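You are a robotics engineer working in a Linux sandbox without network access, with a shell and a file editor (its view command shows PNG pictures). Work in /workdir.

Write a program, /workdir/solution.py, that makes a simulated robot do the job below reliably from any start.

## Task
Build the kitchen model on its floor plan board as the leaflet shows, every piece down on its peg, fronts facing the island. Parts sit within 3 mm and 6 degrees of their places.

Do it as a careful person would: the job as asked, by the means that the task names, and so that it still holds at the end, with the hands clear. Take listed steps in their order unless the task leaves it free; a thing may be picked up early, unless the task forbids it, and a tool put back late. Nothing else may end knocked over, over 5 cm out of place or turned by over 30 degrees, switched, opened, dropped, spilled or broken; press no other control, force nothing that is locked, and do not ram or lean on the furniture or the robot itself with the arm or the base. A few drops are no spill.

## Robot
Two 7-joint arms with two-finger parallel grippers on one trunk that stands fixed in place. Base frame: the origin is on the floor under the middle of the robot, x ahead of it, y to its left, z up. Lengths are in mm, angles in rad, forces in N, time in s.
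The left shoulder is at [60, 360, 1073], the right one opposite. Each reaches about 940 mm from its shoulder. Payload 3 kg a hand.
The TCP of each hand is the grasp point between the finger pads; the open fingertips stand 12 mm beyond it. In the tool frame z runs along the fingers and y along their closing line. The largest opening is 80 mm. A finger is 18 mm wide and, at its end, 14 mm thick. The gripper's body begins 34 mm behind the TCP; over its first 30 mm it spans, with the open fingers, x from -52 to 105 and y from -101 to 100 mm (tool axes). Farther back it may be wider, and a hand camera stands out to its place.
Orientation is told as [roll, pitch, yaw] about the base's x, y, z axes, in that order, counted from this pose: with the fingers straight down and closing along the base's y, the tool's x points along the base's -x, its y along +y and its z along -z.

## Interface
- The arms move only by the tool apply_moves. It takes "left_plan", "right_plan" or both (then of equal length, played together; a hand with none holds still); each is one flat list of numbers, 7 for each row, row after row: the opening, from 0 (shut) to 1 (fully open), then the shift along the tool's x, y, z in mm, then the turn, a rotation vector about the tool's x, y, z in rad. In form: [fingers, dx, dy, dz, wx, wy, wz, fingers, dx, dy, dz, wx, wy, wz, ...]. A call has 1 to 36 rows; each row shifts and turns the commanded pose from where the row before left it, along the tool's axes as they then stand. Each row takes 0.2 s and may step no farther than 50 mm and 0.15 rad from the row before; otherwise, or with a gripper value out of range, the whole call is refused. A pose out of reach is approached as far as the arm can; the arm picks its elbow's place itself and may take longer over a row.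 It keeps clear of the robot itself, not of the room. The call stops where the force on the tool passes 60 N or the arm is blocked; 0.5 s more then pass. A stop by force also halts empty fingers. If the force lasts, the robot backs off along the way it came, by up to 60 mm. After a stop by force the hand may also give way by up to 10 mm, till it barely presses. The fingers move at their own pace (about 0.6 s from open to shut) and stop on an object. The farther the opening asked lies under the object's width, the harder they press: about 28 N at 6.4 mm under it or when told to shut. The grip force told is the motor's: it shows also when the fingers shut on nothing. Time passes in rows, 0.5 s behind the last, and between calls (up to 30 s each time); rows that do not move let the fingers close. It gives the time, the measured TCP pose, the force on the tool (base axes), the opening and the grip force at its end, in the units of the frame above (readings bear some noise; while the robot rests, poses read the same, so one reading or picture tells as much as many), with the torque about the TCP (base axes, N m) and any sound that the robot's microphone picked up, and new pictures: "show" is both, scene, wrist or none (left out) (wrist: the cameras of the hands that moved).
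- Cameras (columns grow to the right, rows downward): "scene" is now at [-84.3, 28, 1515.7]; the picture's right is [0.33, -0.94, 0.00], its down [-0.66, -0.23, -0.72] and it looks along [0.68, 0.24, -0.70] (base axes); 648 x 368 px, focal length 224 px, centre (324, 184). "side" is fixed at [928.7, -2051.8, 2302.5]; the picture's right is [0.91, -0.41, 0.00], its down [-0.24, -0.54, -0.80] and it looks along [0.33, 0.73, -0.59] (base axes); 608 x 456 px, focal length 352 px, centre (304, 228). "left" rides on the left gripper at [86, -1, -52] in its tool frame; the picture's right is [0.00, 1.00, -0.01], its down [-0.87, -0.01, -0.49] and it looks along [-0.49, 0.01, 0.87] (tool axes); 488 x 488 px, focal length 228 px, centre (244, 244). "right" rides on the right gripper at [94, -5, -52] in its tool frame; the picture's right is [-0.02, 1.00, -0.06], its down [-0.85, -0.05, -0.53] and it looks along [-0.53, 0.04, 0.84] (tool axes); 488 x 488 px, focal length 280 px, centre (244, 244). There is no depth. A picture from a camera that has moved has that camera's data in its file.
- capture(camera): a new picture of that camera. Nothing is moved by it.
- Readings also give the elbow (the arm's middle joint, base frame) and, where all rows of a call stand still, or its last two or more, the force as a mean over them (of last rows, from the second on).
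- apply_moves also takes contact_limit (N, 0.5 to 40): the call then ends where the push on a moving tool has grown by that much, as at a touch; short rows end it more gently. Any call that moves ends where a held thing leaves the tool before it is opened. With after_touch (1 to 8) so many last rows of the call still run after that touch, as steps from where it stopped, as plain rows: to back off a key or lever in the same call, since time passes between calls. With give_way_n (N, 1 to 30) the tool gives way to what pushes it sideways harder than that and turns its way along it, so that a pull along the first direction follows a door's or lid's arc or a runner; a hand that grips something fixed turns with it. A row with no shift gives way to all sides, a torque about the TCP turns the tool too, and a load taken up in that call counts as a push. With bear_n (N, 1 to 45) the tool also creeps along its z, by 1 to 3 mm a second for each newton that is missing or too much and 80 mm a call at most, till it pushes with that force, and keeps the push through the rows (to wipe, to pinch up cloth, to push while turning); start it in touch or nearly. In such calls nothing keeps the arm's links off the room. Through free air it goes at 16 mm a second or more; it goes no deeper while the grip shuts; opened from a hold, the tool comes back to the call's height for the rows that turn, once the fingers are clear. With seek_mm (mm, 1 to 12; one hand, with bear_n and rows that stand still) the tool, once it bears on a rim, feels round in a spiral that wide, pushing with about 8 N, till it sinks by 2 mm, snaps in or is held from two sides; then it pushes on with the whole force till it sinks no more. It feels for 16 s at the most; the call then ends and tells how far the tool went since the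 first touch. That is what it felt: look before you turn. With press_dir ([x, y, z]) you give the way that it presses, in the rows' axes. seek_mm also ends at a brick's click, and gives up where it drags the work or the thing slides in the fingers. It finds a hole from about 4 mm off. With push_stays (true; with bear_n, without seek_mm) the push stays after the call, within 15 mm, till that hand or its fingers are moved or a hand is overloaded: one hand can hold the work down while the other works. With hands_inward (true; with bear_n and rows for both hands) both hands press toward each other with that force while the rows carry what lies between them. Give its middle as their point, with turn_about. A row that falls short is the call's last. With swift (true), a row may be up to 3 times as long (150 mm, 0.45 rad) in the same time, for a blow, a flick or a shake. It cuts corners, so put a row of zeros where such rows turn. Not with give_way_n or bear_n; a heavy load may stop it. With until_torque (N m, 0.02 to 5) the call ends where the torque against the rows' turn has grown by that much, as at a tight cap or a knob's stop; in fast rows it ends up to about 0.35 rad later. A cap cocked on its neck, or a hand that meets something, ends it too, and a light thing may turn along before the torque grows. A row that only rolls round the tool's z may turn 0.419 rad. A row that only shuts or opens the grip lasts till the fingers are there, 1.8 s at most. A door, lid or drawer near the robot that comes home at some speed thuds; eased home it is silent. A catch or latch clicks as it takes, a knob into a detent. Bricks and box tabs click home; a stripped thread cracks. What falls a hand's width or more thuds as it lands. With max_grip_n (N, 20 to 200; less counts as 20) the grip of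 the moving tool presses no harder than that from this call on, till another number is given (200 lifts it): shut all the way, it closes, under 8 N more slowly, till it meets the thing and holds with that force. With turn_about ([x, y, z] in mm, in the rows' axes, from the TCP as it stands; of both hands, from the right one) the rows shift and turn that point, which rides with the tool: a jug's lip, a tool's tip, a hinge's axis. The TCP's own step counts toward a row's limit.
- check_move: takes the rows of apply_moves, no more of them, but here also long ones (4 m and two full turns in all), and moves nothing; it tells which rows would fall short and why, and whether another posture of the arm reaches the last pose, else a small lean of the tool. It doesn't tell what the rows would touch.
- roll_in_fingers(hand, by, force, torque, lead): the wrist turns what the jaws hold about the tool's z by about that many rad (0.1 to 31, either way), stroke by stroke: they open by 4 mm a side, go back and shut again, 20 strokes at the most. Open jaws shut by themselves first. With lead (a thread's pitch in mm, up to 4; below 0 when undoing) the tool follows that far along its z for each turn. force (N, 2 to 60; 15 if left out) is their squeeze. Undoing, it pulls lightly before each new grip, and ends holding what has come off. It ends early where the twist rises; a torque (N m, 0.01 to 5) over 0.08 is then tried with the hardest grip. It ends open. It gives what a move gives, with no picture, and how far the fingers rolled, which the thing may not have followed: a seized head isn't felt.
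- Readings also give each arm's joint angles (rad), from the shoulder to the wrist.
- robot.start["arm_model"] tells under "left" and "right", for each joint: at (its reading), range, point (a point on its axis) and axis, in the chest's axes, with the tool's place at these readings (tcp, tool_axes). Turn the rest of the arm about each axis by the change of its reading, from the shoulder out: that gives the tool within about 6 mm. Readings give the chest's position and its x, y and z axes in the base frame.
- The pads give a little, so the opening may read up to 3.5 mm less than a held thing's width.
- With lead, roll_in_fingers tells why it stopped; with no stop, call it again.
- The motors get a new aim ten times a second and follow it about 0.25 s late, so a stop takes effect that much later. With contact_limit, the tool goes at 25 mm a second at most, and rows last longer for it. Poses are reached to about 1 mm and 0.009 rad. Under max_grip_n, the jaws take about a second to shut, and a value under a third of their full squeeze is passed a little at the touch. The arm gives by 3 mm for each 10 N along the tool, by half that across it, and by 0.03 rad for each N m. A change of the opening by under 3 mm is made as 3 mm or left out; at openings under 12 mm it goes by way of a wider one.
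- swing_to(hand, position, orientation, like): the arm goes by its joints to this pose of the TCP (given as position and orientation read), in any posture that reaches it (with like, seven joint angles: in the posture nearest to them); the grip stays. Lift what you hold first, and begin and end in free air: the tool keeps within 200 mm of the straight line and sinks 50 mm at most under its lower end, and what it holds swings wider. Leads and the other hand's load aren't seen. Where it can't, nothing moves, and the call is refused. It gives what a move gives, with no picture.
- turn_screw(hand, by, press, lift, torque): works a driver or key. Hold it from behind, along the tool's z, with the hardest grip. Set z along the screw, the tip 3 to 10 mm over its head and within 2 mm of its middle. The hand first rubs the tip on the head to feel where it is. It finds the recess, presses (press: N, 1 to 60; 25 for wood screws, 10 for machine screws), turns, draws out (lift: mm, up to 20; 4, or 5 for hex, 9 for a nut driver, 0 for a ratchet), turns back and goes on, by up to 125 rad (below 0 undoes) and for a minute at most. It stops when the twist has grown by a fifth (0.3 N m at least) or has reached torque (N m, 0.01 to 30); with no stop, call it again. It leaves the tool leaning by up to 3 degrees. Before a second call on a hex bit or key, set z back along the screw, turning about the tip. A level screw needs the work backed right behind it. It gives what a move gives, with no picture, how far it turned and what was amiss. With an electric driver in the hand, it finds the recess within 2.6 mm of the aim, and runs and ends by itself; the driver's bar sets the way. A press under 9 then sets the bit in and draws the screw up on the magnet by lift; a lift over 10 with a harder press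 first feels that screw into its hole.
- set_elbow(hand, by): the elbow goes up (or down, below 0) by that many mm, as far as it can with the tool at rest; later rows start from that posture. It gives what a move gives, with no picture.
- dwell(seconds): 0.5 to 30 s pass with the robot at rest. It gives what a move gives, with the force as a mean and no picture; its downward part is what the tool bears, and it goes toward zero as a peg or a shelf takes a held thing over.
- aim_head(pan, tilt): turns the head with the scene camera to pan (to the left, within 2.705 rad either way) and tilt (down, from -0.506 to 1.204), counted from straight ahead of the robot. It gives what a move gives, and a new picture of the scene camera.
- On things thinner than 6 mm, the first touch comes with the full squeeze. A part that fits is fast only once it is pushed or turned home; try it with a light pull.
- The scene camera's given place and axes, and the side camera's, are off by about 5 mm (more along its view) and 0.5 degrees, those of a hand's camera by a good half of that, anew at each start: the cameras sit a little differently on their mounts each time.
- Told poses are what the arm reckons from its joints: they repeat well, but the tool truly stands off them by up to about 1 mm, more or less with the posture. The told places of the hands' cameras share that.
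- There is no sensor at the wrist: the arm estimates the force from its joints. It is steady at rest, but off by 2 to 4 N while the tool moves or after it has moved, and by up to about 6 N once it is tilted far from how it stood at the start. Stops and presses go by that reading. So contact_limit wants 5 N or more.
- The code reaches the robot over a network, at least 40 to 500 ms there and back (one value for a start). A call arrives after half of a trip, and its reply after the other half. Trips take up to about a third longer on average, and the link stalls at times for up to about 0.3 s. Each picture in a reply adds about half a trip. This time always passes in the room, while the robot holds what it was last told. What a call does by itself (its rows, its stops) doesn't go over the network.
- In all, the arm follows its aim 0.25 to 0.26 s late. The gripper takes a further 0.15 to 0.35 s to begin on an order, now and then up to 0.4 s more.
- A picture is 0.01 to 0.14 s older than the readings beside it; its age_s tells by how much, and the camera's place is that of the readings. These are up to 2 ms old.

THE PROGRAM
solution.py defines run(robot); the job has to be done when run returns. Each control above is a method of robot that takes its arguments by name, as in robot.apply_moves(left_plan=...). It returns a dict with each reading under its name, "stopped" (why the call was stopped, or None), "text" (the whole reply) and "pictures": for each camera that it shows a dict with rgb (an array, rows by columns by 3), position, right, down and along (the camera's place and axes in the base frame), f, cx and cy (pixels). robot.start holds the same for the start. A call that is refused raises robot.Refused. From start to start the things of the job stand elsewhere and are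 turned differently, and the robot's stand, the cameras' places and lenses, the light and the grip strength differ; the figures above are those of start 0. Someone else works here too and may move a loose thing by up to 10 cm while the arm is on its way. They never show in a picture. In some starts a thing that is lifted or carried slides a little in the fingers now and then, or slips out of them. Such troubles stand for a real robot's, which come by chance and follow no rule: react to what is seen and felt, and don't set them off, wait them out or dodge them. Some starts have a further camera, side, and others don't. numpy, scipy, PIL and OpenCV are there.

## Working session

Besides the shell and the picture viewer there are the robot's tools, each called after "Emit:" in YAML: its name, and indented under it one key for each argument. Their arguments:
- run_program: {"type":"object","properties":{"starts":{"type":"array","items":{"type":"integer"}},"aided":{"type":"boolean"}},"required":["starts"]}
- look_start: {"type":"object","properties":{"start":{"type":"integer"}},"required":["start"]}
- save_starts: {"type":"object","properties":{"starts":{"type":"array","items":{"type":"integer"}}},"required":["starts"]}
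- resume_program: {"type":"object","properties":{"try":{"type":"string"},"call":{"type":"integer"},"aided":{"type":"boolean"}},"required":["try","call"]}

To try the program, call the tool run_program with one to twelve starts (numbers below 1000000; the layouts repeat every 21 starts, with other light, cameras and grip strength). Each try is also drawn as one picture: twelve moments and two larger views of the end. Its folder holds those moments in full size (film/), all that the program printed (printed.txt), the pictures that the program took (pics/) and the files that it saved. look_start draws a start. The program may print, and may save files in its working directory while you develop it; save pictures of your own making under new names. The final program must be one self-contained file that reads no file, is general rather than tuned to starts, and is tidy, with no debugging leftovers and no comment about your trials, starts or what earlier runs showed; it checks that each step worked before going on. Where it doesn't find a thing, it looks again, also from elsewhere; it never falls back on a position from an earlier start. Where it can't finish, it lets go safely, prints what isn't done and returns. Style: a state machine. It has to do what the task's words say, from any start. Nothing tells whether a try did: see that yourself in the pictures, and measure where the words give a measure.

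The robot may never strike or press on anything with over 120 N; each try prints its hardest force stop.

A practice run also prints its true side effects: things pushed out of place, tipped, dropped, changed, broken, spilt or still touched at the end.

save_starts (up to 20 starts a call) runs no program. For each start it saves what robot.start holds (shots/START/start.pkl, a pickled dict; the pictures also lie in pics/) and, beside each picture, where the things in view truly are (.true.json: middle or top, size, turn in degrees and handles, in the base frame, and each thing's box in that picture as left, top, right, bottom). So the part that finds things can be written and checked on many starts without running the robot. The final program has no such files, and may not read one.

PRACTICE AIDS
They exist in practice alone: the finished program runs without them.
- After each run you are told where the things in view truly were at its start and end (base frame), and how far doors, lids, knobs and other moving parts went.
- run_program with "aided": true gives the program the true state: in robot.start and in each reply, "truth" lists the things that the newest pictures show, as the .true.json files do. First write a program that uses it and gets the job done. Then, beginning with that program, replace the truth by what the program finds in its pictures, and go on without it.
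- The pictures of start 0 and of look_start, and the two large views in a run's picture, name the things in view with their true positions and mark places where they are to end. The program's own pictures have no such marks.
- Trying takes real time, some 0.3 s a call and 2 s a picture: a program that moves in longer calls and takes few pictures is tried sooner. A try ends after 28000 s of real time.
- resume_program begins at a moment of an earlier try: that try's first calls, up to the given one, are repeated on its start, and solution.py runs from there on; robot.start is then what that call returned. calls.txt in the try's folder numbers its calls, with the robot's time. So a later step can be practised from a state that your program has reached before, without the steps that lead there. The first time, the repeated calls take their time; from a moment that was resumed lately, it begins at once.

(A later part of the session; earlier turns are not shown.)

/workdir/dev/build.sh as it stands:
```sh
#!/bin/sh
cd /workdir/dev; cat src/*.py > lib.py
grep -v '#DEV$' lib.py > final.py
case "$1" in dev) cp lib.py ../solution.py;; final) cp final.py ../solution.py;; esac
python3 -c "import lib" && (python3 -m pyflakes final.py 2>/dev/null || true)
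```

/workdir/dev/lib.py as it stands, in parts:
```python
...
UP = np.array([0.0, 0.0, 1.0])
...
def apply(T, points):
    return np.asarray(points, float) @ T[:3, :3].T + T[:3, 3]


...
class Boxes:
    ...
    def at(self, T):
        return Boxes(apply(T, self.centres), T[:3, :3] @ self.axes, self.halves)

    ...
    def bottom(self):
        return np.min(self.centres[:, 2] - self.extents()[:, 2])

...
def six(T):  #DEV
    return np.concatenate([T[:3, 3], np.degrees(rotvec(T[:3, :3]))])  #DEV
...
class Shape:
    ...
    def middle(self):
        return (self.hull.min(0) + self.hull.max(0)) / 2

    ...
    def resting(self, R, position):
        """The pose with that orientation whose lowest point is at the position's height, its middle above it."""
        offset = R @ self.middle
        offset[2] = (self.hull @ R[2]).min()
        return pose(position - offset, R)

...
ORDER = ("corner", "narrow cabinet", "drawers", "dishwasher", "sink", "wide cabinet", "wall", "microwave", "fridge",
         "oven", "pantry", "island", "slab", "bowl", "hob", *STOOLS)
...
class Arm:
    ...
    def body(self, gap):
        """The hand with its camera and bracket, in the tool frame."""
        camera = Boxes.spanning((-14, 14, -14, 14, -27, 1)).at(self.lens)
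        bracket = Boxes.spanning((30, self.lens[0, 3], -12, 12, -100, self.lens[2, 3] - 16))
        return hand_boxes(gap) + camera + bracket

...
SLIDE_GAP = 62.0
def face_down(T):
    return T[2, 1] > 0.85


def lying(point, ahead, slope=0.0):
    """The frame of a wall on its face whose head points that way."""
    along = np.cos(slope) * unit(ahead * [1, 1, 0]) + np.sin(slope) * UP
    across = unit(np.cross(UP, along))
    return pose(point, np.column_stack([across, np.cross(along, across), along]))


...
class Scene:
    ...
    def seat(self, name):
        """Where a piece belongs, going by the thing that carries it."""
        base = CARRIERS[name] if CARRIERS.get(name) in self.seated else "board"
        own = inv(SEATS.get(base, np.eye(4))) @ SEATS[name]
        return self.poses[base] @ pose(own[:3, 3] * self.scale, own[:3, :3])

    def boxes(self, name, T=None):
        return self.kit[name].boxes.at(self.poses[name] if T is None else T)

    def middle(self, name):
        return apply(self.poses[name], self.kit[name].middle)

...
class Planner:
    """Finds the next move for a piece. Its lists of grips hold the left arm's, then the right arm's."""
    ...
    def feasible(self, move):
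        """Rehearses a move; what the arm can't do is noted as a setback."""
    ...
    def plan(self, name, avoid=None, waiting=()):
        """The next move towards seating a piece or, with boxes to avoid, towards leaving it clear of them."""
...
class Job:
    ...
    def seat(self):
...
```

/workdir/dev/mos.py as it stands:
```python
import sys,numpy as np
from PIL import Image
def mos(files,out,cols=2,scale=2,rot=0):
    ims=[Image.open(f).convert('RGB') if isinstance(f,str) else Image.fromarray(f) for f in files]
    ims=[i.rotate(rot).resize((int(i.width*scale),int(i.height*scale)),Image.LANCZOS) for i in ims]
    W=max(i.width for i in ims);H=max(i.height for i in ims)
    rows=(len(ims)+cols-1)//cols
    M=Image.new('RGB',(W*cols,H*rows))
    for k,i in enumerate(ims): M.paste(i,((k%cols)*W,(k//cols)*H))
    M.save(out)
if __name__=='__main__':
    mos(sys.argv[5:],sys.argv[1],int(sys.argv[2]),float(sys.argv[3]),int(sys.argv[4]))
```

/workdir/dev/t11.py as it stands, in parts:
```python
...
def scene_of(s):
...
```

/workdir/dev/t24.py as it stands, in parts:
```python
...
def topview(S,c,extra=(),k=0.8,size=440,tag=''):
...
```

```bash
cd /workdir/dev; cat src/50_grips.py src/60_scene.py; sed -n 185,210p src/62_lookout.py; cat exp3.py
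```

```text
# ---------------------------------------------------------------- grips

PAD = np.array([[x, z] for x in np.linspace(-8.5, 8.5, 18) for z in np.linspace(-5.5, 11.5, 18)])
FLIP = pose(R=rot_z(np.pi))
FINGER_PLAY = 7.0       # how much wider than a piece the fingers open at least


def grip_zones(name):
    """Pairs of opposite faces to hold a piece by: closing axis, span of the part between them, and a cost."""
    if name in CABINETS:
        half, height = CABINETS[name][0] / 2, CABINETS[name][1]
        return [(axis, (-half, half, -DEPTH / 2, DEPTH / 2, 0, height), 0) for axis in range(3)]
    if name in STOOLS:
        return [(0, (-10, 10, -12, 12, 24, 44), 0), (0, (-9.5, 9.5, -5, 5, 0, 6), 2), (2, (-7, 7, -7, 7, 0, 38), 1)]
    return {"wall": [(1, (-49, 49, -22, 8, 68, TALL), 0), (1, (-49, 49, -8, 8, 0, 64), 0.3),
                     (2, (-49, 49, -22, -8, 68, TALL), 1)],
            "island": [(1, (-38, 38, -22, 22, 0, 43), 0), (0, (27.5, 38, -11, 11, 36.5, 43), 1),
                       (2, (-38, 38, -22, 22, 0, 43), 1)],
            "slab": [(0, (-17.5, 17.5, 8.5, 20.5, 10.5, 15), 0.5), (1, (-9, 9, 8.5, 20.5, 10.5, 15), 1),
                     (1, (-9, 9, -28.5, 28.5, 1, 12), 0), (2, (-26, 26, -9, 6, 0, 10.5), 1)],
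            "hob": [(axis, (-25, 25, -12, 12, 0, 9), 0) for axis in range(3)],
            "bowl": [(0, (-9, 9, -11, 11, 1, 21), 0), (2, (-6, 6, -6, 6, 0, 15), 1)]}[name]


def turned_zones(name):
    """Each grip zone with its turn about the upright. At a pinch, a cabinet can be held across its corners."""
    zones = [(zone, np.eye(4)) for zone in grip_zones(name)]
    if name in CABINETS:
        width, height = CABINETS[name][:2]
        half = np.hypot(width, DEPTH) / 2
        zones += [((0, (-half, half, -9, 9, height - 24, height), 5), pose(R=rot_z(np.arctan2(side * DEPTH, width))))
                  for side in (-1, 1)]
    return zones


def zone_grips(axis, span):
    """Tool poses in the piece's frame that put the pads on a zone, and the share of the pad that bears."""
    plane = [i for i in range(3) if i != axis]
    low, high = span[plane].T
    spots = [[(a + b) / 2] + [end + way * inset for inset in (8, 20) if b - a > 2 * inset + 9
                              for end, way in ((a, 1), (b, -1))] for a, b in zip(low, high)]
    for angle, spot in itertools.product(np.radians(np.arange(0, 360, 15)), itertools.product(*spots)):
        along = np.zeros(3)
        along[plane] = np.cos(angle), np.sin(angle)
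        R = np.array([np.cross(np.eye(3)[axis], along), np.eye(3)[axis], along]).T
        sideways, ahead = R[plane, 0], R[plane, 2]
        beyond = 8.5 * np.abs(ahead) + 9 * np.abs(sideways) + 1 - np.where(ahead > 0, high - spot, spot - low)
        tcp = span.mean(1)
        tcp[plane] = spot - 3.5 * ahead - np.sign(ahead) * np.maximum(beyond, 0) * (
            np.abs(ahead) > np.where(high - low > (high - low).min(), 0.75, 0.45))
        pad = tcp[plane] + PAD @ [sideways, ahead]
        yield pose(tcp, R), np.all((pad > low) & (pad < high), 1).mean()


def hand_costs(arm, tools, gap, obstacles, floor):
    """How awkward each tool pose is for the arm; infinite where the hand has no room."""
    body, obstacles = arm.body(gap), obstacles + arm.other_arm.grown(10)
    hands = body.at_each(tools)
    gaps = hands.gaps(obstacles, 14.0).min(1, initial=14.0).reshape(-1, len(body))
    heights = (hands.centres[:, 2] - hands.extents()[:, 2] - floor).reshape(-1, len(body))
    fingers, rest = gaps[:, :4].min(1), np.minimum(gaps, heights)[:, 4:].min(1)
    rest = np.minimum(rest, arm.wrist_boxes(tools).gaps(obstacles, 14.0).min(1, initial=14.0))
    span = arm.span(tools)
    costs = (2.0 * np.arccos(np.clip(-tools[:, 2, 2], -1, 1)) + np.maximum(0, 8 - fingers) / 5 + (14 - rest) / 8
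             + 0.12 * arm.twist(tools) ** 2 + np.maximum(0, 20 - np.minimum(span - SPAN[0], SPAN[1] - span)) / 20)
    clear = (fingers > 0.8) & (rest > 3.5) & (heights.min(1) > 0.5)
    return np.where(clear & (tools[:, 2, 2] < -0.45) & arm.reaches(tools), costs, np.inf)


class Grips:
    """The ways to hold one piece."""

    def __init__(self, name, shape, scale):
        self.shape = shape
        turns = turns_alike(name)
        self.alike = np.array([pose(R=rot_z(2 * np.pi * i / turns)) for i in range(turns)])
        rows = []
        for (axis, span, cost), turn in turned_zones(name):
            span = np.reshape(span, (3, 2)) * scale
            width = np.ptp(span[axis])
            if width < FULL_GAP - 12:
                poses, bearing = map(np.array, zip(*zone_grips(axis, span)))
                rows += [(turn @ T @ flip, width, cost + 1.5 * (1 - share / bearing.max())) for flip in (np.eye(4), FLIP)
                         for T, share in zip(poses, bearing) if share > 0.25 * bearing.max()]
        self.poses, self.widths, self.costs = map(np.array, zip(*rows))
        self.fitting = {}

    def fit(self, arm, down):
        """Which grips leave the hand clear of the piece itself, also as it leaves it against the way down."""
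        key = arm.hand, *np.round(down * 2)
        if key not in self.fitting:
            boxes = Boxes.union(self.shape.boxes.at(pose(depth * unit(key[1:]))) for depth in (0, 20, 45))
            fits = np.zeros(len(self.poses), bool)
            for width in set(self.widths):
                pick, body = self.widths == width, arm.body(width + 6)
                gaps = body.at_each(self.poses[pick]).gaps(boxes, 4.0).min(1).reshape(-1, len(body))
                fits[pick] = (gaps[:, :4].min(1) > 0.3) & (gaps[:, 4:].min(1) > 3)
            self.fitting[key] = fits
        return self.fitting[key]

    def rate(self, arm, places, obstacles, floor, among=True):
        """The cost of each grip (infinite where the arm can't) and its tool pose, for the piece at each place.

        The places differ only by a turn about the upright.
        """
        tools = np.asarray(places)[:, None, None] @ (self.alike[:, None] @ self.poses)
        usable = self.fit(arm, -places[0][2, :3]) & among & (tools[..., 2, 2] < -0.45) & (np.abs(tools[..., 2, 1]) < 0.72)
        usable[usable] = arm.reaches(tools[usable]) & arm.reaches(shifted(tools[usable], 50 * UP))
        costs = np.full(usable.shape, np.inf)
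        middle = apply(places[0], self.shape.middle)
        for width in set(self.widths[usable.any((0, 1))]):
            pick = usable & (self.widths == width)
            chosen = tools[pick]
            lever = np.sum(np.cross(middle - chosen[:, :3, 3], UP) * chosen[:, :3, 1], 1)
            blind = obstacles.hide(middle + 5 * UP, (chosen @ arm.lens)[:, :3, 3])
            costs[pick] = hand_costs(arm, chosen, width + FINGER_PLAY, obstacles, floor) + np.abs(lever) / 15 + 1.5 * blind
        best = np.arange(len(places))[:, None], costs.argmin(1), np.arange(len(self.poses))
        return costs[best] + self.costs, tools[best]

    def rate_tilted(self, arm, T, tilt, obstacles, floor):
        """The same for a hand that leans sideways and tips the piece towards itself.

        It also gives the share of the tilt that the closing fingers bring about before the hand moves.
        """
        tools = T @ self.poses
        costs, shares = np.full(len(tools), np.inf), np.zeros(len(tools))
        for i in np.flatnonzero(self.fit(arm, -T[2, :3]) & (tools[:, 2, 2] < -0.6) & (np.abs(tools[:, 2, 1]) < 0.1)):
            tools[i] = self.tipped(T, tilt * np.cross(tools[i, :3, 1], UP)) @ self.poses[i]
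            last = hand_costs(arm, tools[i:i + 1], self.widths[i] + FINGER_PLAY, obstacles, floor)[0]
            for share in (0, 0.14 / abs(tilt)) if np.isfinite(last) else ():
                entry, gap = self.tilting(T, self.poses[i], tools[i], self.widths[i], share)[0]
                cost = max(last, hand_costs(arm, entry[None], gap, obstacles, floor)[0]) + share
                if (cost < costs[i] and self.far_edge(T, entry)[2] < 6
                        and arm.body(gap).at(entry).gap(self.shape.boxes.at(T), 5) > 2.5):
                    costs[i], shares[i] = cost, share
        return costs + self.costs + 1 + 5 * abs(tilt), tools, shares

    def tilting(self, T, grip, tool, width, first):
        """The tool poses and openings that tip a piece into a grip. They leave it no room to fall."""
        turn = rotvec((tool @ inv(T @ grip))[:3, :3])
        edge, stroke = self.far_edge(T, tool), []
        for share in np.linspace(first, 1, 4):
            skew = (1 - share) * np.linalg.norm(turn)
            now, last = (apply(inv(tool) @ self.tipped(T, part * turn) @ inv(T) @ tool, edge) for part in (share, 1))
            gap = width / np.cos(skew) + (12 - last[2]) * np.tan(skew) + 4
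            stroke.append((tool @ pose(now - (last[0], np.sign(edge[1]) * gap / 2, last[2])), gap))
        entry = stroke[0][0]
        return [(entry, min(2 * abs(self.far_edge(T, entry)[1]) + 8, FULL_GAP))] + stroke

    def tipped(self, T, turn):
        turned = nudged(T, np.concatenate([np.zeros(3), turn]))
        return shifted(turned, (self.lowest(T) - self.lowest(turned)) * UP)

    def far_edge(self, T, tool):
        """The point of the piece that lies farthest towards the upper finger, in the tool frame."""
        return max(apply(inv(tool) @ T, self.shape.hull), key=lambda point: point[1] * tool[2, 1])

    def lowest(self, T):
        return apply(T, self.shape.hull)[:, 2].min()


# ---------------------------------------------------------------- a wall on its face
# It is wider than the hand opens. Two fingertips on its back slide it round until one side faces the room's wall.
# Then the hand leans over, pushes it against that backstop, and wedges its lower finger under the other side,
# where the cupboards hold the plate off the table. That side rises until it stands between the fingers.

SCOOP = (   # the wall's rise and the hand's lean (degrees), how far the finger reaches under it, and the opening
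    (0, 39, 5, FULL_GAP), (4, 42, 8, FULL_GAP), (10, 46, 11, FULL_GAP), (17, 48, 14, FULL_GAP),
    (24, 48, 17, FULL_GAP), (42, 48, 19, 16))
SLIDE_GAP = 62.0


def face_down(T):
    return T[2, 1] > 0.85


def lying(point, ahead, slope=0.0):
    """The frame of a wall on its face whose head points that way."""
    along = np.cos(slope) * unit(ahead * [1, 1, 0]) + np.sin(slope) * UP
    across = unit(np.cross(UP, along))
    return pose(point, np.column_stack([across, np.cross(along, across), along]))


def sliding_holds(scale):
    """Tool poses, in the wall's frame, that have both fingertips on its back and one of them over the cupboards."""
    for heading, lean in itertools.product(np.radians(np.arange(0, 360, 30)), (0, -0.35, 0.35)):
        spot = (0, 8 * scale, min(108 * scale - 9 - 38 * abs(np.sin(heading)), 92 * scale))
        R = rot([0, heading, 0]) @ rot([np.pi / 2, 0, 0]) @ rot([0, lean, 0])
        yield pose(spot, R) @ pose((9 * np.sign(lean), 0, -12))


def scooping(T, scale, floor, side, finger):
    """The tool poses and openings that raise a side of the wall with one finger, and the wall's poses on the way."""
    edge = scale * np.array([49.0 * side, -8, 64])
    inward = -side * unit(T[:3, 0] * [1, 1, 0])
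    hinge = apply(T, edge) * [1, 1, 0] + 98 * scale * inward + floor * UP
    stroke, poses = [], []
    for rise, lean, bite, gap in SCOOP:
        rise, lean = np.radians([rise, lean])
        wall = pose(hinge - 30 * scale * np.sin(rise) * inward, rot(rise * np.cross(UP, inward))) @ shifted(T, -hinge)
        normal = np.cos(lean) * inward + np.sin(lean) * UP
        normal = unit(normal - (normal @ wall[:3, 2] + 0.08 * (rise < 0.2)) * wall[:3, 2])
        across = unit(np.cross(UP, normal))
        R = np.column_stack([finger * across, finger * normal, np.cross(across, normal)])
        tool = pose(apply(wall, edge), R) @ pose((-8.5 * np.sign(R[:, 0] @ wall[:3, 2]), finger * gap / 2, bite - 12))
        lack = floor - hand_boxes(gap)[:2].at(tool).bottom()
        stroke.append((shifted(tool, (max(lack, 0) if rise else lack) * UP), gap))
        poses.append(wall)
    return stroke, np.array(poses)


# ---------------------------------------------------------------- what is where

class Scene:
    """The table, the board and the pieces, as last seen."""

    def __init__(self, table, board, scale):
        self.table, self.poses, self.seated = table, {}, []
        self.measure(board, scale)

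    def measure(self, board, scale):
        """Takes the table's height and the kit's size from the board."""
        self.poses["board"], self.scale, self.kit, self.floor = board, scale, kit_at(scale), board[2, 3]
        self.table = shifted(self.table, (self.floor - self.table[2, 3]) * UP)
        self.leaflet = self.table @ shifted(LEAFLET_PLACE, (-20, 55, 0))

    @property
    def board(self):
        return self.poses["board"]

    def loose(self):
        return [name for name in ORDER if name in self.poses and name not in self.seated]

    def next_piece(self):
        return next((name for name in ORDER if name not in self.seated), None)

    def unseat(self, name):
        """Takes a piece, and what it carries, off the list of the seated ones."""
        self.seated = [other for other in self.seated if other != name]
        for other in self.riders(name):
            self.unseat(other)

    def forget(self, name):
        self.unseat(name)
        self.poses.pop(name, None)

    def riders(self, name):
        return [other for other in self.seated if CARRIERS.get(other, "board") == name]

    def update(self, name, T):
        """Gives a thing a new pose; what is seated on it goes along."""
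        for other in self.riders(name):
            self.update(other, T @ inv(self.poses[name]) @ self.poses[other])
        self.poses[name] = T

    def sits(self, name, T, play):
        """Whether a piece at that pose, give or take that level play, is down on its peg."""
        offset, turns = inv(self.seat(name)) @ T, turns_alike(name)
        return (np.hypot(*offset[:2, 3]) < play and abs(offset[2, 3]) < 3 and offset[2, 2] > np.cos(0.1)
                and (turns > 2 or abs(wrap(yaw_of(offset) * turns)) < play / 28 * turns))

    def seat(self, name):
        """Where a piece belongs, going by the thing that carries it."""
        base = CARRIERS[name] if CARRIERS.get(name) in self.seated else "board"
        own = inv(SEATS.get(base, np.eye(4))) @ SEATS[name]
        return self.poses[base] @ pose(own[:3, 3] * self.scale, own[:3, :3])

    def boxes(self, name, T=None):
        return self.kit[name].boxes.at(self.poses[name] if T is None else T)

    def middle(self, name):
        return apply(self.poses[name], self.kit[name].middle)

    def pieces(self, *without):
        return Boxes.union(self.boxes(name) for name in self.poses if name not in ("board", *without))

    def screens(self, *without):
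        """What can hide a piece from a camera."""
        return self.pieces(*without) + LEAFLET.at(self.leaflet)

    def things(self, *without):
        """All that stands on or around the table."""
        return ROOM.at(self.table) + LEAFLET.grown(6).at(self.leaflet) + self.boxes("board") + self.pieces(*without)

    def to_backstop(self, boxes):
        """How far the boxes are from the room's wall."""
        return BACKSTOP - boxes.at(inv(self.table)).corners()[..., 1].max()

    def top(self, height=0.0):
        """The table top, with a layer of that height on it."""
        x, y = np.array(TABLE_SIZE) / 2
        return Boxes.spanning((-x, x, -y, y, -40, height)).at(self.table)

    def headroom(self):
        """What an empty hand keeps clear of until it has looked: all that a piece could fill."""
        return self.top((TALL + 8) * self.scale)

    def rise_to_clear(self, boxes):
        """How far the boxes have to rise to be well above all pieces."""
        return self.headroom().top() + 15 - boxes.bottom()

    def floor_at(self, points, margin=0.0):
        """The height of the table or the board, taken wider by a margin, under the points."""
        inside = np.abs(apply(inv(self.board), points)[..., :2]) < self.kit["board"].size[:2] / 2 + margin
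        return self.floor + inside.all(-1) * BOARD_TOP * self.scale
    def find(self, shots, fallen):
        """Looks in the shots for the pieces that the scene lacks; gives the names of those that are found."""
        scene, found = self.scene, []
        search = Search(shots, scene)
        for family in FAMILIES:
            names = [name for name in family if name not in scene.poses]
            for name, (_, T) in search.find(names, lambda name: self.ways_to_rest(name, fallen)).items():
                scene.poses[name] = T
                found.append(name)
        for name in found:
            shape, screens = scene.kit[name], scene.screens(name)
            T = settle(shots, name, shape, scene.poses[name], screens)[0][1]
            scene.poses[name] = refit(best_shots(shots, shape, T, screens), name, shape, T, screens)[1]
            scene.origins.setdefault(name, scene.middle(name))
        return found


def best_cover(worth, seen, count):
    """Picks up to that many rows of worth, each time the one that adds most to what is seen."""
    chosen = []
    for _ in range(count):
        gains = np.maximum(worth - seen, 0).sum(1)
        if gains.max() > 0.1:
            chosen.append(gains.argmax())
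            seen = np.maximum(seen, worth[chosen[-1]])
    return chosen

CAP = 900
class Test(Job):
    def choose(self):
        if self.lookout.doubts or self.leads:
            return State.SEARCH
        self.move = None
        if 'wall' not in self.scene.poses or 'wall' in self.scene.seated:
            return State.FINISH
        self.planner.proposal = lambda via: self.planner.plan('wall')
        self.move = self.planner.next_move()
        return State.REACH if self.move else State.FINISH
def run(robot):
    Test(spy(robot)).run()
```

```bash
cd /workdir/dev; sed -i '/scene.origins.setdefault/d' src/62_lookout.py; sh build.sh; cat t24.py; echo ------; cat t11.py; echo -----; cat t23.py; cat par.sh
```

```text
from t11 import *
from mos import mos
def topview(S,c,extra=(),k=0.8,size=440,tag=''):
    im=np.full((size,size,3),255,np.uint8)
    def px(p): return np.int32(np.stack([size/2-(p[...,1]-c[1])*k,size/2-(p[...,0]-c[0])*k],-1))
    def dr(B,col):
        for cs in B.corners().reshape(-1,8,3): cv2.polylines(im,[cv2.convexHull(px(cs))],True,col,1)
    dr(ROOM.at(S.table),(0,0,0));dr(S.top(),(150,150,150));dr(LEAFLET.at(S.leaflet),(0,200,200));dr(S.boxes('board')[:1],(0,160,0))
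    for n in S.poses:
        if n!='board':
            dr(S.boxes(n),{'wall':(255,0,0),'rest':(200,140,0)}.get(n,(0,0,255) if S.kit[n].size[2]>80 else (130,130,255)))
    for B,col in extra: dr(B,col)
    cv2.putText(im,tag,(5,20),0,.7,(0,0,0));return im
if __name__=='__main__':
  ims=[]
  for s in [int(x) for x in sys.argv[1:]]:
    S,arms=scene_of(s)
    for n in ORDER[:6]: S.poses[n]=S.seat(n);S.seated.append(n)
    ims.append(topview(S,S.middle('wall')-[90,40,0],tag=str(s)))
  mos(ims,'/tmp/m.png',4,1)
------
from ds import *
def scene_of(s):
    d=load(s);B,sc,m=pickle.load(open(f'/workdir/data/cal{s}.pkl','rb'))
    S=Scene(TT[s],B,sc);S.poses=pickle.load(open(f'/workdir/data/poses{s}.pkl','rb'));S.leaflet=pickle.load(open(f'/workdir/data/leaf{s}.pkl','rb'))
    for n,T in true_poses(d['truth'].values(),sc).items():
        if n in ORDER[:-2] or n=='rest': T[2,3]=S.floor;S.poses[n]=T
    S.origins={n:S.middle(n) for n in S.poses}
    arms=[Arm(Rb(d),h) for h in HANDS]
    for a in arms:
        q=np.array([0,-0.87,0,2.13,0,1.89,0.]);a.joints=a.track(q,a.sweep(a.chain(q)[0],a.home),Boxes())[-1];a.aim=a.tool=a.home
    return S,arms
if __name__=='__main__':
  LOG[0]=open('/tmp/t11_%s.log'%sys.argv[1],'w')
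  for s in [int(x) for x in sys.argv[1:]]:
    S,arms=scene_of(s);P=Planner(S,arms);out=[];t=time.time();log('=====',s)
    for k in range(45):
        if len(S.seated)==17: break
        n=ORDER[len(S.seated)]
        m=P.next_move()
        out+=['x']*len(P.setbacks);P.setbacks=[]
        if not m: out.append(n.upper()+'!!');S.poses[n]=S.seat(n);S.seated.append(n);continue
        if m.stroke is not None:
            T=S.poses['wall']
            if m.note[0]=='shove': S.poses['wall']=shifted(T,SHOVE*unit((m.tool-m.entry)[:3,3]));out.append('SHOVE')
            else:
                p=m.note[1];o=np.array([0,0,1.]) if p[2]>100*S.scale else np.array([np.sign(p[0]),0,0]);S.poses['wall']=Tumble(S.kit['wall'],T,p,o,S.floor).poses[-1];out.append('TIP<'+n[:3])
            continue
        tl=apart(m.entry,m.tool)[0]>.01
        if m.target is None: S.poses[n]=S.seat(n);S.seated.append(n);out+=[n[:4]+'~']*int(tl)
        else: S.poses[m.name]=m.target;out.append(m.name[:4]+'~'*int(tl)+('' if m.name==n else '<'+n[:3]))
    print(s,k,round(time.time()-t),' '.join(out),flush=True)
-----
from t11 import *
for s in [int(x) for x in sys.argv[1:]]:
    S,arms=scene_of(s);P=Planner(S,arms)
    for n in ORDER[:6]: S.poses[n]=S.seat(n);S.seated.append(n)
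    T=S.poses['wall'];print('==',s,face_down(T),T[:3,3],T[:3,2],T[2,0].round(2))
    fixed=S.things(*S.loose())
    for side in (-1,1):
      for finger in (-1,1):
        st,ps=scooping(T,S.scale,S.floor,side,finger);a=arms[0]
        tools=np.array([t for t,g in st])
        def gp(o): return min((a.body(g).at(t)+a.wrist_boxes(t[None])).gap(o) for t,g in st)
        room=S.kit['wall'].boxes.at_each(shifted(ps[1:],3*UP))
        print(side,finger,'span',a.span(tools).max().round(),'twist',a.twist(tools).max().round(1),'room',round(gp(ROOM.at(S.table))),'board',round(gp(S.boxes('board'))),'seated',round(gp(S.pieces('rest',*S.loose()))),'rest',round(gp(S.boxes('rest'))) if 'rest' in S.poses else None,'leaf',round(gp(LEAFLET.at(S.leaflet))),'tip',(a.body(80)[:2].at(tools[0]).bottom()-S.floor).round(1),(a.body(80)[2:].at(tools[0]).bottom()-S.floor).round(1),'wallroom',round(room.gap(S.things('rest',*S.loose()))),round(room.gap(fixed)))
    for c,m,r in P.raisings(fixed): print('   ',round(c,1),m.note,P.touching(r,'wall'))
print(np.array([[*six(inv(st[i][0])@st[i+1][0]),st[i+1][1]] for i in range(len(st)-1)]));print(inv(ps[-1])@st[-1][0])
#!/bin/sh
export OMP_NUM_THREADS=1 OPENBLAS_NUM_THREADS=1
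(timeout 570 python3 $1 1 2 3 4 5 6 7 8 9 10 > /tmp/a.txt 2>&1 &  timeout 570 python3 $1 12 13 14 15 16 17 18 19 20 21 > /tmp/b.txt 2>&1; wait); cat /tmp/a.txt /tmp/b.txt | grep -v '^  File "/nix' | cut -c1-${2:-400}
```

```bash
cd /workdir/dev; cat src/40_arm.py
```

```text
# ---------------------------------------------------------------- arms

UPPER_ARM, FOREARM, WRIST_OFFSET, HAND_LENGTH = 326.6, 392.8, 88.0, 207.0
SPAN = (222.0, 714.0)           # shoulder to wrist, folded and stretched
TWIST = 2.72                    # usable turn of the last joint to either side of its middle
FULL_GAP = 80.0
RISES = (0, 15, 30, 50, 70, 95, 120, 145, 220, 320)
LINK_RADIUS, LINK_MARGIN = 58.0, 14.0


class Trouble(Exception):
    """A step didn't go as planned."""


class NoWay(Trouble):
    """The arm can't get to a pose."""


@dataclasses.dataclass
class Journey:
    """Where a hand is to go, and what it has to keep clear of."""

    goal: np.ndarray
    body: Boxes                 # the hand and its load, in the tool frame
    obstacles: Boxes
    beyond: tuple = ()          # poses that have to be open to the arm from the goal
    cushion: Boxes = Boxes()    # what the hand alone keeps clear of


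class Arm:
    """One arm: its readings, its commanded pose, its reach and the room that it takes."""

    def __init__(self, robot, hand):
        self.robot, self.hand = robot, hand
        self.side = 1.0 if hand == "left" else -1.0
        self.model = {key: np.array(value) for key, value in robot.start["arm_model"][hand].items()}
        self.chest = pose(robot.start["chest position"])
        self.shoulder = apply(self.chest, self.model["point"][0])
        self.read(robot.start)
        self.aim, self.opening = self.tool, min(self.gap, FULL_GAP)
        self.home = pose((300, self.side * 340, 1400), FINGERS_DOWN)
        self.other_arm = Boxes.spanning((0, 365, -215 * self.side, -480 * self.side, 1380, 1730),
                                        (-200, 135, -250 * self.side, -470 * self.side, 700, 1600))
        self.mount = np.zeros(6)
        self.first_shot = self.shoot()
        self.lens = inv(self.tool) @ self.first_shot.told

    def read(self, reply):
        R = Rotation.from_euler("xyz", reply[self.hand + "_orientation"]).as_matrix() @ FINGERS_DOWN
        self.tool = pose(reply[self.hand + "_position"], R)
        self.gap = reply[self.hand + "_finger_gap"]
        self.force = np.array(reply[self.hand + "_wrist_force"])
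        self.joints = np.array(reply[self.hand + "_joint angles"])
        self.reply = reply  #DEV
        self.stopped, self.text = reply["stopped"], reply["text"]

    def shoot(self):
        picture = self.robot.capture(camera=self.hand)["pictures"][self.hand]
        return Shot(picture, self.mount, self.tool, hand_screen(self.gap).at(self.tool))

    def preview(self, tool):
        """A shot with a stale picture, to tell what the camera would see from that tool pose."""
        shot = copy.copy(self.first_shot)
        shot.told, shot.blockers = tool @ self.lens, hand_screen(FULL_GAP).at(tool)
        return shot

    def follow(self, waypoints, pace=45.0, turn=0.14, opening=None, rest=1, **options):
        """Moves through the waypoints at that pace per row; tells whether the move ran without a stop."""
        if opening is not None:
            self.opening = float(np.clip(opening, 0, FULL_GAP))
        steps, at = [], self.aim
        for target in waypoints:
            distance, angle = apart(at, target)
            count = int(np.ceil(max(distance / pace, angle / turn) - 1e-4))
            steps += [between(at, target, (i + 1) / count) for i in range(count)]
            at = target
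        steps += [at] * max(rest, not steps)
        for first in range(0, len(steps), 36):
            rows, passed = [], [self.aim] + steps[first:first + 36]
            for step in steps[first:first + 36]:
                change = inv(self.aim) @ step
                rows += [self.opening / FULL_GAP, *change[:3, 3], *rotvec(change[:3, :3])]
                self.aim = step
            self.read(self.robot.apply_moves(**{self.hand + "_plan": [float(v) for v in rows]}, **options))
            distance, angle = apart(self.aim, self.tool)
            if self.stopped or distance > 16 or angle > 0.1:
                self.aim = nearest_on(passed, self.tool) if "row's line" in str(self.stopped) else self.tool
                return False
        return True

    def move(self, waypoints, pace=45.0, **options):
        if not self.follow(waypoints, pace, **options):
            raise Trouble(f"the {self.hand} arm was stopped ({self.stopped or 'it fell short'})")

    def wipe(self, waypoints, force):
        """Moves through the waypoints in one call, pressing down all the way."""
        length = sum(apart(a, b)[0] for a, b in zip(waypoints, waypoints[1:]))
        self.move(waypoints, max(length / (33 - len(waypoints)), 4), bear_n=force, press_dir=(-self.aim[2, :3]).tolist())
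        self.aim = shifted(self.aim, (self.tool - self.aim)[2, 3] * UP)

    def correction(self, target):
        """The aim that would bring the tool from where it reads to the target."""
        return target @ inv(self.tool) @ self.aim

    def home_in(self, target, point, tolerance):
        """Corrects the aim until a point that rides with the tool stands above its place at the target."""
        for share in (1.0, 0.7, 0.5):
            if np.linalg.norm((apply(target, point) - apply(self.tool, point))[:2]) < tolerance:
                break
            self.move([between(self.aim, self.correction(target), share)], 6.0, rest=0)

    def wrist(self, tools):
        """Where the hand hangs from the wrist, and the way from there to the wrist's middle."""
        along = tools[..., :3, 2]
        root = tools[..., :3, 3] - HAND_LENGTH * along
        back = self.shoulder - root
        return root, unit(back - along * np.sum(back * along, -1, keepdims=True))

    def span(self, tools):
        root, way = self.wrist(tools)
        return np.linalg.norm(root + WRIST_OFFSET * way - self.shoulder, axis=-1)

    def lean_and_heading(self, tools):
        """Splits orientations into a lean off the plumb line and a heading within the last joint's range."""
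        along, across = tools[..., :3, 2], tools[..., :3, 0]
        level = -across[..., :2] - along[..., :2] * (across[..., 2:] / np.maximum(1 - along[..., 2:], 1e-6))
        middle = self.easy_heading(tools)
        heading = middle + wrap(np.arctan2(level[..., 1], level[..., 0]) - middle)
        return unit(np.cross(-UP, along)) * np.arccos(np.clip(-along[..., 2:], -1, 1)), heading

    def easy_heading(self, tools):
        out = tools[..., :3, 3] - HAND_LENGTH * tools[..., :3, 2] - self.shoulder
        return np.arctan2(out[..., 1], out[..., 0]) - self.side * np.pi / 4

    def twist(self, tools):
        return np.abs(self.lean_and_heading(tools)[1] - self.easy_heading(tools))

    def reaches(self, tools, spare=0.0):
        span = self.span(tools)
        return (span > SPAN[0] + spare) & (span < SPAN[1] - spare) & (self.twist(tools) < TWIST)

    def within_reach(self, tool):
        """The pose, shifted level towards or away from the shoulder as far as the arm needs."""
        for _ in range(4):
            span = self.span(tool)
            excess = span - np.clip(span, SPAN[0] - 5, SPAN[1] - 1)
            if abs(excess) < 0.2:
                break
            tool = shifted(tool, -excess * unit((self.wrist(tool)[0] - self.shoulder) * [1, 1, 0]))
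        return tool

    def chain(self, joints):
        """The tool pose at these joint angles, the Jacobian (m, rad), and each joint's axis and point."""
        R, shift, axes, points = np.eye(3), self.chest[:3, 3], np.zeros((7, 3)), np.zeros((7, 3))
        for i, turn in enumerate(joints - self.model["at"]):
            axes[i], points[i] = R @ self.model["axis"][i], R @ self.model["point"][i] + shift
            step = rot(axes[i] * turn)
            R, shift = step @ R, step @ (shift - points[i]) + points[i]
        tool = pose(R @ self.model["tcp"] + shift, R @ self.model["tool_axes"].T)
        return tool, np.vstack([np.cross(axes, tool[:3, 3] - points).T / 1000, axes.T]), axes, points

    def solve(self, joints, target):
        """The nearest joint angles that put the tool at a pose close by, or None."""
        low, high = self.model["range"].T
        free = np.ones(7)
        for _ in range(8):
            tool, slopes, _, _ = self.chain(joints)
            turn = cv2.Rodrigues(target[:3, :3] @ tool[:3, :3].T)[0].ravel()
            error = np.concatenate([(target[:3, 3] - tool[:3, 3]) / 1000, turn])
            if np.abs(error).max() < 4e-4:
                return joints
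            slopes = slopes * free
            wanted = joints + slopes.T @ np.linalg.solve(slopes @ slopes.T + 1e-5 * np.eye(6), error)
            joints = np.clip(wanted, low + 0.01, high - 0.01)
            free *= joints == wanted
        return None

    def link_room(self, joints, obstacles):
        """How far the arm's links, taken as balls, stay from the obstacles."""
        _, _, axes, points = self.chain(joints)
        elbow, wrist = points[3], points[4]
        forearm = axes[4] * np.sign(axes[4] @ (elbow - wrist))
        balls = np.array([points[2], elbow + 45 * axes[3], elbow - 45 * axes[3], wrist + 320 * forearm,
                          wrist + 220 * forearm, wrist + 110 * forearm - self.side * 60 * axes[5],
                          wrist - self.side * 72 * axes[5], wrist])
        return obstacles.distances(balls).min() - LINK_RADIUS

    def swivel(self, joints):
        """How far the elbow stands beside the upright plane through shoulder and wrist."""
        points = self.chain(joints)[3]
        return (points[3] - points[0]) @ unit(np.cross(UP, points[4] - points[0]))

    def postures(self, joints, obstacles):
        """This posture, then those that the elbow can swing to while the tool rests, the most upright first."""
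        if abs(self.swivel(joints)) < 110:
            yield joints
        tool, found = self.chain(joints)[0], [joints]
        need = min(LINK_MARGIN, self.link_room(joints, obstacles) - 3)
        for sense in (-1, 1):
            q, way = joints, sense * np.linalg.svd(self.chain(joints)[1])[2][-1]
            for _ in range(10):
                idle = np.linalg.svd(self.chain(q)[1])[2][-1]
                way = idle * np.sign(idle @ way)
                q = self.solve(np.clip(q + 0.25 * way, *self.model["range"].T), tool)
                if q is None or self.link_room(q, obstacles) < need or abs(q[2]) > max(1.5, abs(joints[2])):
                    break
                found.append(q)
        yield from sorted(found, key=lambda q: abs(self.swivel(q)) + 40 * abs(q[2]) + 30 * abs(q[4])
                          - 1.5 * min(self.link_room(q, obstacles), 70))

    def track(self, joints, way, obstacles):
        """The postures in which the arm would follow the way, as far as it reaches and stays clear."""
        need, passed = min(LINK_MARGIN, self.link_room(joints, obstacles) - 1), []
        for tool in way:
            joints = self.solve(joints, tool)
            if joints is None or self.link_room(joints, obstacles) < need:
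                break
            passed.append(joints)
        return passed

    def legs(self, joints, way, obstacles, beyond=()):
        """Splits a way into legs (posture to start in, poses, last posture) that keep the links clear, or None.

        The poses beyond its end have to be open to the arm without a further change of posture.
        """
        legs = []
        while len(legs) < 5:
            best = (joints, [])
            for posture in self.postures(joints, obstacles):
                passed = self.track(posture, [*way, *beyond], obstacles)
                if len(passed) == len(way) + len(beyond):
                    return legs + [(posture, way, passed[-1])]
                best = max(best, (posture, passed), key=lambda option: len(option[1]))
            count = min(len(best[1]) - 1, len(way))
            if count < 1:
                break
            joints = best[1][count - 1]
            legs.append((best[0], way[:count], joints))
            way = way[count:]
        return None

    def take_posture(self, joints):
        """Swings the elbow in small steps, so that the tool stays where it is."""
        start = self.joints
        count = int(np.ceil(np.abs(joints - start).max() / 0.4 - 0.15))
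        orientation = Rotation.from_matrix(self.aim[:3, :3] @ FINGERS_DOWN).as_euler("xyz")
        for i in range(count):
            like = start + (joints - start) * (i + 1) / count
            self.read(self.robot.swing_to(hand=self.hand, position=self.aim[:3, 3].tolist(),
                                          orientation=orientation.tolist(), like=like.tolist()))
            log("swing", self.hand, like, self.joints, apart(self.aim, self.tool), self.text.split("\n")[0])  #DEV

    def rehearse(self, joints, start, journey):
        """The posture in which a journey would end, or None if there is no clear way."""
        obstacles, beyond = journey.obstacles + self.other_arm, journey.beyond
        way = self.route(start, journey.goal, journey.body, obstacles + journey.cushion)
        legs = way and self.legs(joints, way, obstacles, beyond)
        if not legs: log("  rehearsal fails", "legs" if way else "route", len(beyond))  #DEV
        return legs[-1][-1] if legs else None

    def travel(self, journey, pace=45.0, **options):
        """Makes a journey by a clear way. The other arm has to be at home."""
        obstacles, beyond = journey.obstacles + self.other_arm, journey.beyond
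        way = self.route(self.aim, journey.goal, journey.body, obstacles + journey.cushion)
        for _ in range(8 if way else 0):
            legs = self.legs(self.joints, way, obstacles, beyond)
            if not legs:
                break
            self.take_posture(legs[0][0])
            clear = len(self.track(self.joints, [*way, *beyond], obstacles))
            through = clear == len(way) + len(beyond)
            leg = way if through else way[:max(clear - 1, 0)]
            if leg and not self.confirms(leg):
                break
            if leg:
                self.move(leg, pace, **options)
            if through:
                return
            way = way[len(leg):]
        log("no way", way is None, self.aim[:3, 3], journey.goal[:3, 3], self.joints)  #DEV
        raise NoWay(f"the {self.hand} arm has no clear way")

    def confirms(self, waypoints):
        """Asks the robot whether it can follow the waypoints from where it stands."""
        keep = np.unique(np.linspace(0, len(waypoints) - 1, min(36, len(waypoints))).round().astype(int))
        rows, at = [], self.aim
        for i in keep:
            change = inv(at) @ waypoints[i]
            rows += [self.opening / FULL_GAP, *change[:3, 3], *rotvec(change[:3, :3])]
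            at = waypoints[i]
        try:
            return "fall short" not in self.robot.check_move(**{self.hand + "_plan": [float(v) for v in rows]})["text"]
        except self.robot.Refused:
            return False

    def body(self, gap):
        """The hand with its camera and bracket, in the tool frame."""
        camera = Boxes.spanning((-14, 14, -14, 14, -27, 1)).at(self.lens)
        bracket = Boxes.spanning((30, self.lens[0, 3], -12, 12, -100, self.lens[2, 3] - 16))
        return hand_boxes(gap) + camera + bracket

    def wrist_boxes(self, tools):
        root, way = self.wrist(tools)
        frames = tools.copy()
        frames[:, :3] = np.stack([way, np.cross(tools[:, :3, 2], way), tools[:, :3, 2], root], -1)
        return Boxes.spanning((30, 150, 56 * self.side, -120 * self.side, -70, 55)).at_each(frames)

    def sweep(self, start, goal, step=30.0):
        """Poses from start to goal that turn the hand the way round that its last joint allows."""
        (lean0, heading0), (lean1, heading1) = self.lean_and_heading(start), self.lean_and_heading(goal)
        travel = goal[:3, 3] - start[:3, 3]
        turn = np.hypot(heading1 - heading0, np.linalg.norm(lean1 - lean0))
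        count = max(1, int(np.ceil(max(np.linalg.norm(travel) / step, turn / 0.125))))
        return [pose(start[:3, 3] + k * travel,
                     rot(lean0 + k * (lean1 - lean0)) @ rot_z(heading0 + k * (heading1 - heading0)) @ FINGERS_DOWN)
                for k in np.arange(1, count + 1) / count]

    def clearances(self, tools, body, obstacles, far=24.0):
        """How far the hand, with what it holds, and the wrist stay from the obstacles at each pose."""
        hand = body.at_each(tools).gaps(obstacles, far).reshape(len(tools), len(body) * len(obstacles))
        return np.hstack([hand, self.wrist_boxes(tools).gaps(obstacles, far)]).min(1, initial=far)

    def detours(self, start, goal):
        """The corners of ways from start to goal: straight up, level and straight down; then bent away from the sides."""
        low, high = sorted((start[2, 3], goal[2, 3]))
        lower = [low + rise for rise in (145, 70, 15) if low + rise < high - 40]
        asides = [(-80, -40 * self.side, 0), (30, -100 * self.side, 0), (-160, -80 * self.side, 0)]
        for height, aside in itertools.chain(
                itertools.product(lower + [high + rise for rise in RISES], [None]),
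                itertools.product(lower + [high + rise for rise in (30, 80, 140, 220)], asides)):
            if height < max(high, self.home[2, 3]) + 1:
                corners = [shifted(end, (height - end[2, 3]) * UP) for end in (start, goal)]
                corners[1:1] = [shifted(corner, aside) for corner in corners if aside]
                yield [start] + [self.within_reach(corner) for corner in corners] + [goal]

    def route(self, start, goal, body, obstacles, margin=14.0):
        """The simplest way from start to goal that keeps the body clear, or None."""
        ends = np.array([start, goal])
        rooms = self.clearances(ends, body, obstacles)
        for corners in self.detours(start, goal):
            way = [self.within_reach(tool) for a, b in zip(corners, corners[1:])
                   if max(apart(a, b)) > 0.01 for tool in self.sweep(a, b, 42.0)][:-1] + [goal]
            tools = np.array(way + [between(a, b, 0.5) for a, b in zip([start] + way, way)])
            away = np.linalg.norm(tools[:, None, :3, 3] - ends[:, :3, 3], axis=2)
            aside = (np.linalg.norm(tools[:, None, :2, 3] - ends[:, :2, 3], axis=2)
                     + 70 * np.linalg.norm(tools[:, None, :3, :3] - ends[:, :3, :3], axis=(2, 3)))
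            need = np.minimum(rooms - 1.5, 0.7 * rooms) + 0.2 * np.maximum(aside - 4, 0)
            need = np.minimum(margin, np.maximum(need, np.where(away > 150, 2, -np.inf)).min(1))
            if np.all(self.clearances(tools, body, obstacles, margin) >= need):
                return way
        return None

    def viewpoints(self, chance, points, ways, near, obstacles, count=12000):
        """Clear poses, drawn by chance, from which the camera faces one of the points from about its way."""
        pick = chance.integers(len(points), size=count)
        outward = unit(ways[pick] + chance.normal(0, 0.25, (count, 3)))
        eyes = points[pick] + outward * near * chance.uniform(0.7, 1.8, (count, 1))
        leans, headings = chance.normal(0, 0.35, (count, 3)) * [1, 1, 0], chance.uniform(-np.pi, np.pi, (count, 1)) * UP
        tools = np.tile(np.eye(4), (count, 1, 1))
        tools[:, :3, :3] = (Rotation.from_rotvec(leans) * Rotation.from_rotvec(headings)).as_matrix() @ FINGERS_DOWN
        tools[:, :3, 3] = eyes - tools[:, :3, :3] @ self.lens[:3, 3]
        facing = np.sum(tools[:, :3, :3] @ self.lens[:3, 2] * outward, 1) < -0.87
        ahead = (tools[:, 0, 3] > 280) & (tools[:, 1, 3] * self.side > -300)
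        tools = tools[facing & ahead & (np.linalg.norm(leans, axis=1) < 0.7) & self.reaches(tools, 10)][:600]
        return tools[self.clearances(tools, self.body(FULL_GAP), obstacles + self.other_arm) > 18][:250]
```

```bash
cd /workdir/dev; cat > t25.py <<'EOF'
from t24 import *
LOG[0]=sys.stdout
ims=[]
for s in [int(x) for x in sys.argv[1:]]:
    S,arms=scene_of(s);P=Planner(S,arms)
    for n in ORDER[:6]: S.poses[n]=S.seat(n);S.seated.append(n)
    T=S.poses['wall'];print('==',s,face_down(T),T[:3,3],T[:3,2],T[2,0].round(2))
    c=S.middle('wall')-[90,-20,0]
    for k in range(6):
        t=time.time();m=P.plan('wall');print('  time',round(time.time()-t,1), m and m.name, m and P.feasible(m))
        if not m: ims.append(topview(S,c,tag=f'{s} none'));break
        if m.name!='wall': S.poses[m.name]=m.target;continue
        a=m.arm
        if m.grip is None:
            ex=[(S.kit['wall'].boxes.at(w),(255,150,150)) for w in m.way[3::3]]+[(a.body(SLIDE_GAP)[:2].at(t),(0,0,0)) for t in (m.entry,m.tool)]
            ims.append(topview(S,c,ex,tag=f'{s} slide'))
            print('  entry',six(m.entry),m.entry[:3,2],'tip z',a.body(SLIDE_GAP)[:2].at(m.entry).bottom()-S.floor)
            w=m.way[-1];p=apply(w,S.kit['wall'].middle)*[1,1,0]+S.floor*UP
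            S.poses['wall']=S.kit['wall'].resting(lying(p,w[:3,2],0.2)[:3,:3],p)
        else:
            ex=[(a.body(g).at(t),(0,0,0)) for t,g in (m.stroke[0],m.stroke[-1])]
            ims.append(topview(S,c,ex,tag=f'{s} scoop'));break
mos(ims,'/tmp/m.png',4,1)
EOF
timeout 560 python3 t25.py 1 5 8 13 14 20 21 2>&1 | cut -c1-220 | tail -70
```

```text
== 1 True [867.68 333.72 787.23] [-0.21  0.97 -0.14] -0.01
tipping 6.751 ('slide', np.float64(2.5), np.float64(2.2), np.float64(2.1)) ('fridge',)
route fridge 0.308 5.341
move fridge left tool [681.   326.   847.01] [ 0.  0. -1.] 55.133 72.133 grip [ 0.    0.   98.01] to [ 636.41 -100.38  749.  ] False 0.0
  time 5.2 fridge True
tipping 6.751 ('slide', np.float64(2.5), np.float64(2.2), np.float64(2.1)) ()
  time 4.5 wall True
  entry [851.62 428.42 795.17 -17.11 159.12   3.02] [ 0.34  0.07 -0.94] tip z 31.807385861864077
tipping 2.455 ('scoop', 1, 20, 684) ()
  time 0.0 wall True
== 5 True [898.84 523.94 749.78] [-0.93  0.36  0.07] 0.0
tipping 3.828 ('slide', np.float64(2.0), np.float64(0.5), np.float64(1.3)) ('oven',)
route oven 1.004 9.286
move oven left tool [692.81 588.11 827.91] [ 0.05  0.25 -0.97] 36.467 53.467 grip [ 0.    0.91 95.91] to [785.42 132.33 744.5 ] False 0.0
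  time 3.5 oven True
tipping 3.828 ('slide', np.float64(2.0), np.float64(0.5), np.float64(1.3)) ()
  time 2.8 wall True
  entry [810.52 562.37 777.62 -92.22 134.03  16.3 ] [ 0.12  0.32 -0.94] tip z 31.257359735754676
tipping 2.048 ('scoop', 1, 20, 649) ()
  time 0.0 wall True
== 8 True [905.49 524.   752.36] [ 0.02 -0.98  0.2 ] -0.09
tipping 11.868 ('slide', np.float64(2.9), np.float64(7.3), np.float64(1.6)) ('fridge', 'oven', 'pantry')
route fridge 0.049 6.234
move fridge left tool [562.   518.   833.17] [ 0. -0. -1.] 52.803 69.803 grip [ 0.    0.   93.17] to [777.76 216.3  752.19] False 0.0
  time 2.5 fridge True
tipping 11.868 ('slide', np.float64(2.9), np.float64(7.3), np.float64(1.6)) ('oven', 'pantry')
route oven 0.002 5.198
move oven left tool [571.   410.   833.17] [ 0. -0. -1.] 35.541 52.541 grip [ 0.    0.   93.17] to [746.25 372.62 740.  ] False 0.0
  time 2.4 oven True
tipping 11.868 ('slide', np.float64(2.9), np.float64(7.3), np.float64(1.6)) ('pantry',)
route pantry 1.866 8.171
move pantry left tool [604.65 632.   832.7 ] [-0.15  0.48 -0.87] 30.463 47.463 grip [ 2.1  0.  92.7] to [673.77  19.05 740.  ] False 0.0
  time 2.3 pantry True
tipping 11.868 ('slide', np.float64(2.9), np.float64(7.3), np.float64(1.6)) ()
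  time 2.1 wall True
  entry [911.41 430.38 784.82  -1.92 159.94   0.34] [ 0.34  0.01 -0.94] tip z 30.463423804304398
tipping 2.945 ('scoop', 1, 50, 584) ()
  time 0.0 wall True
== 13 True [646.8  286.96 757.79] [-0.16  0.97  0.19] 0.13
  time 1.4 None None
== 14 True [821.   395.68 749.4 ] [-0.13  0.99  0.04] 0.0
tipping 4.117 ('slide', np.float64(3.2), np.float64(0.4), np.float64(0.5)) ()
  time 3.6 wall True
  entry [811.77 465.55 773.14  79.59 161.45   0.  ] [ 0.  0. -1.] tip z 31.142482171555002
tipping 3.175 ('scoop', 1, 80, 661) ()
  time 0.0 wall True
== 20 True [690.81 302.55 767.41] [0.17 0.99 0.04] 0.0
  time 1.5 None None
== 21 True [752.41 427.64 778.48] [ 0.81 -0.57 -0.14] -0.01
tipping 17.807 ('slide', np.float64(3.9), np.float64(9.7), np.float64(4.2)) ('fridge', 'oven')
route fridge 2.892 9.438
move fridge left tool [532.95 611.76 824.42] [ 0.3   0.64 -0.71] 29.15 46.15 grip [ 2.47  0.   87.42] to [651.04 -21.79 737.  ] False 0.0
  time 4.3 fridge True
tipping 17.807 ('slide', np.float64(3.9), np.float64(9.7), np.float64(4.2)) ('oven',)
route oven 0.261 9.155
move oven left tool [704.   479.   825.44] [ 0.  0. -1.] 34.009 51.009 grip [ 0.    0.   88.44] to [618.53 314.98 737.  ] False 0.0
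  time 4.1 oven True
tipping 17.807 ('slide', np.float64(3.9), np.float64(9.7), np.float64(4.2)) ()
  time 4.0 wall True
  entry [798.42 394.91 778.15  54.66 171.5    0.  ] [ 0.  0. -1.] tip z 29.150173014377174
tipping 3.911 ('scoop', 1, 80, 434) ()
  time 0.0 wall True
```

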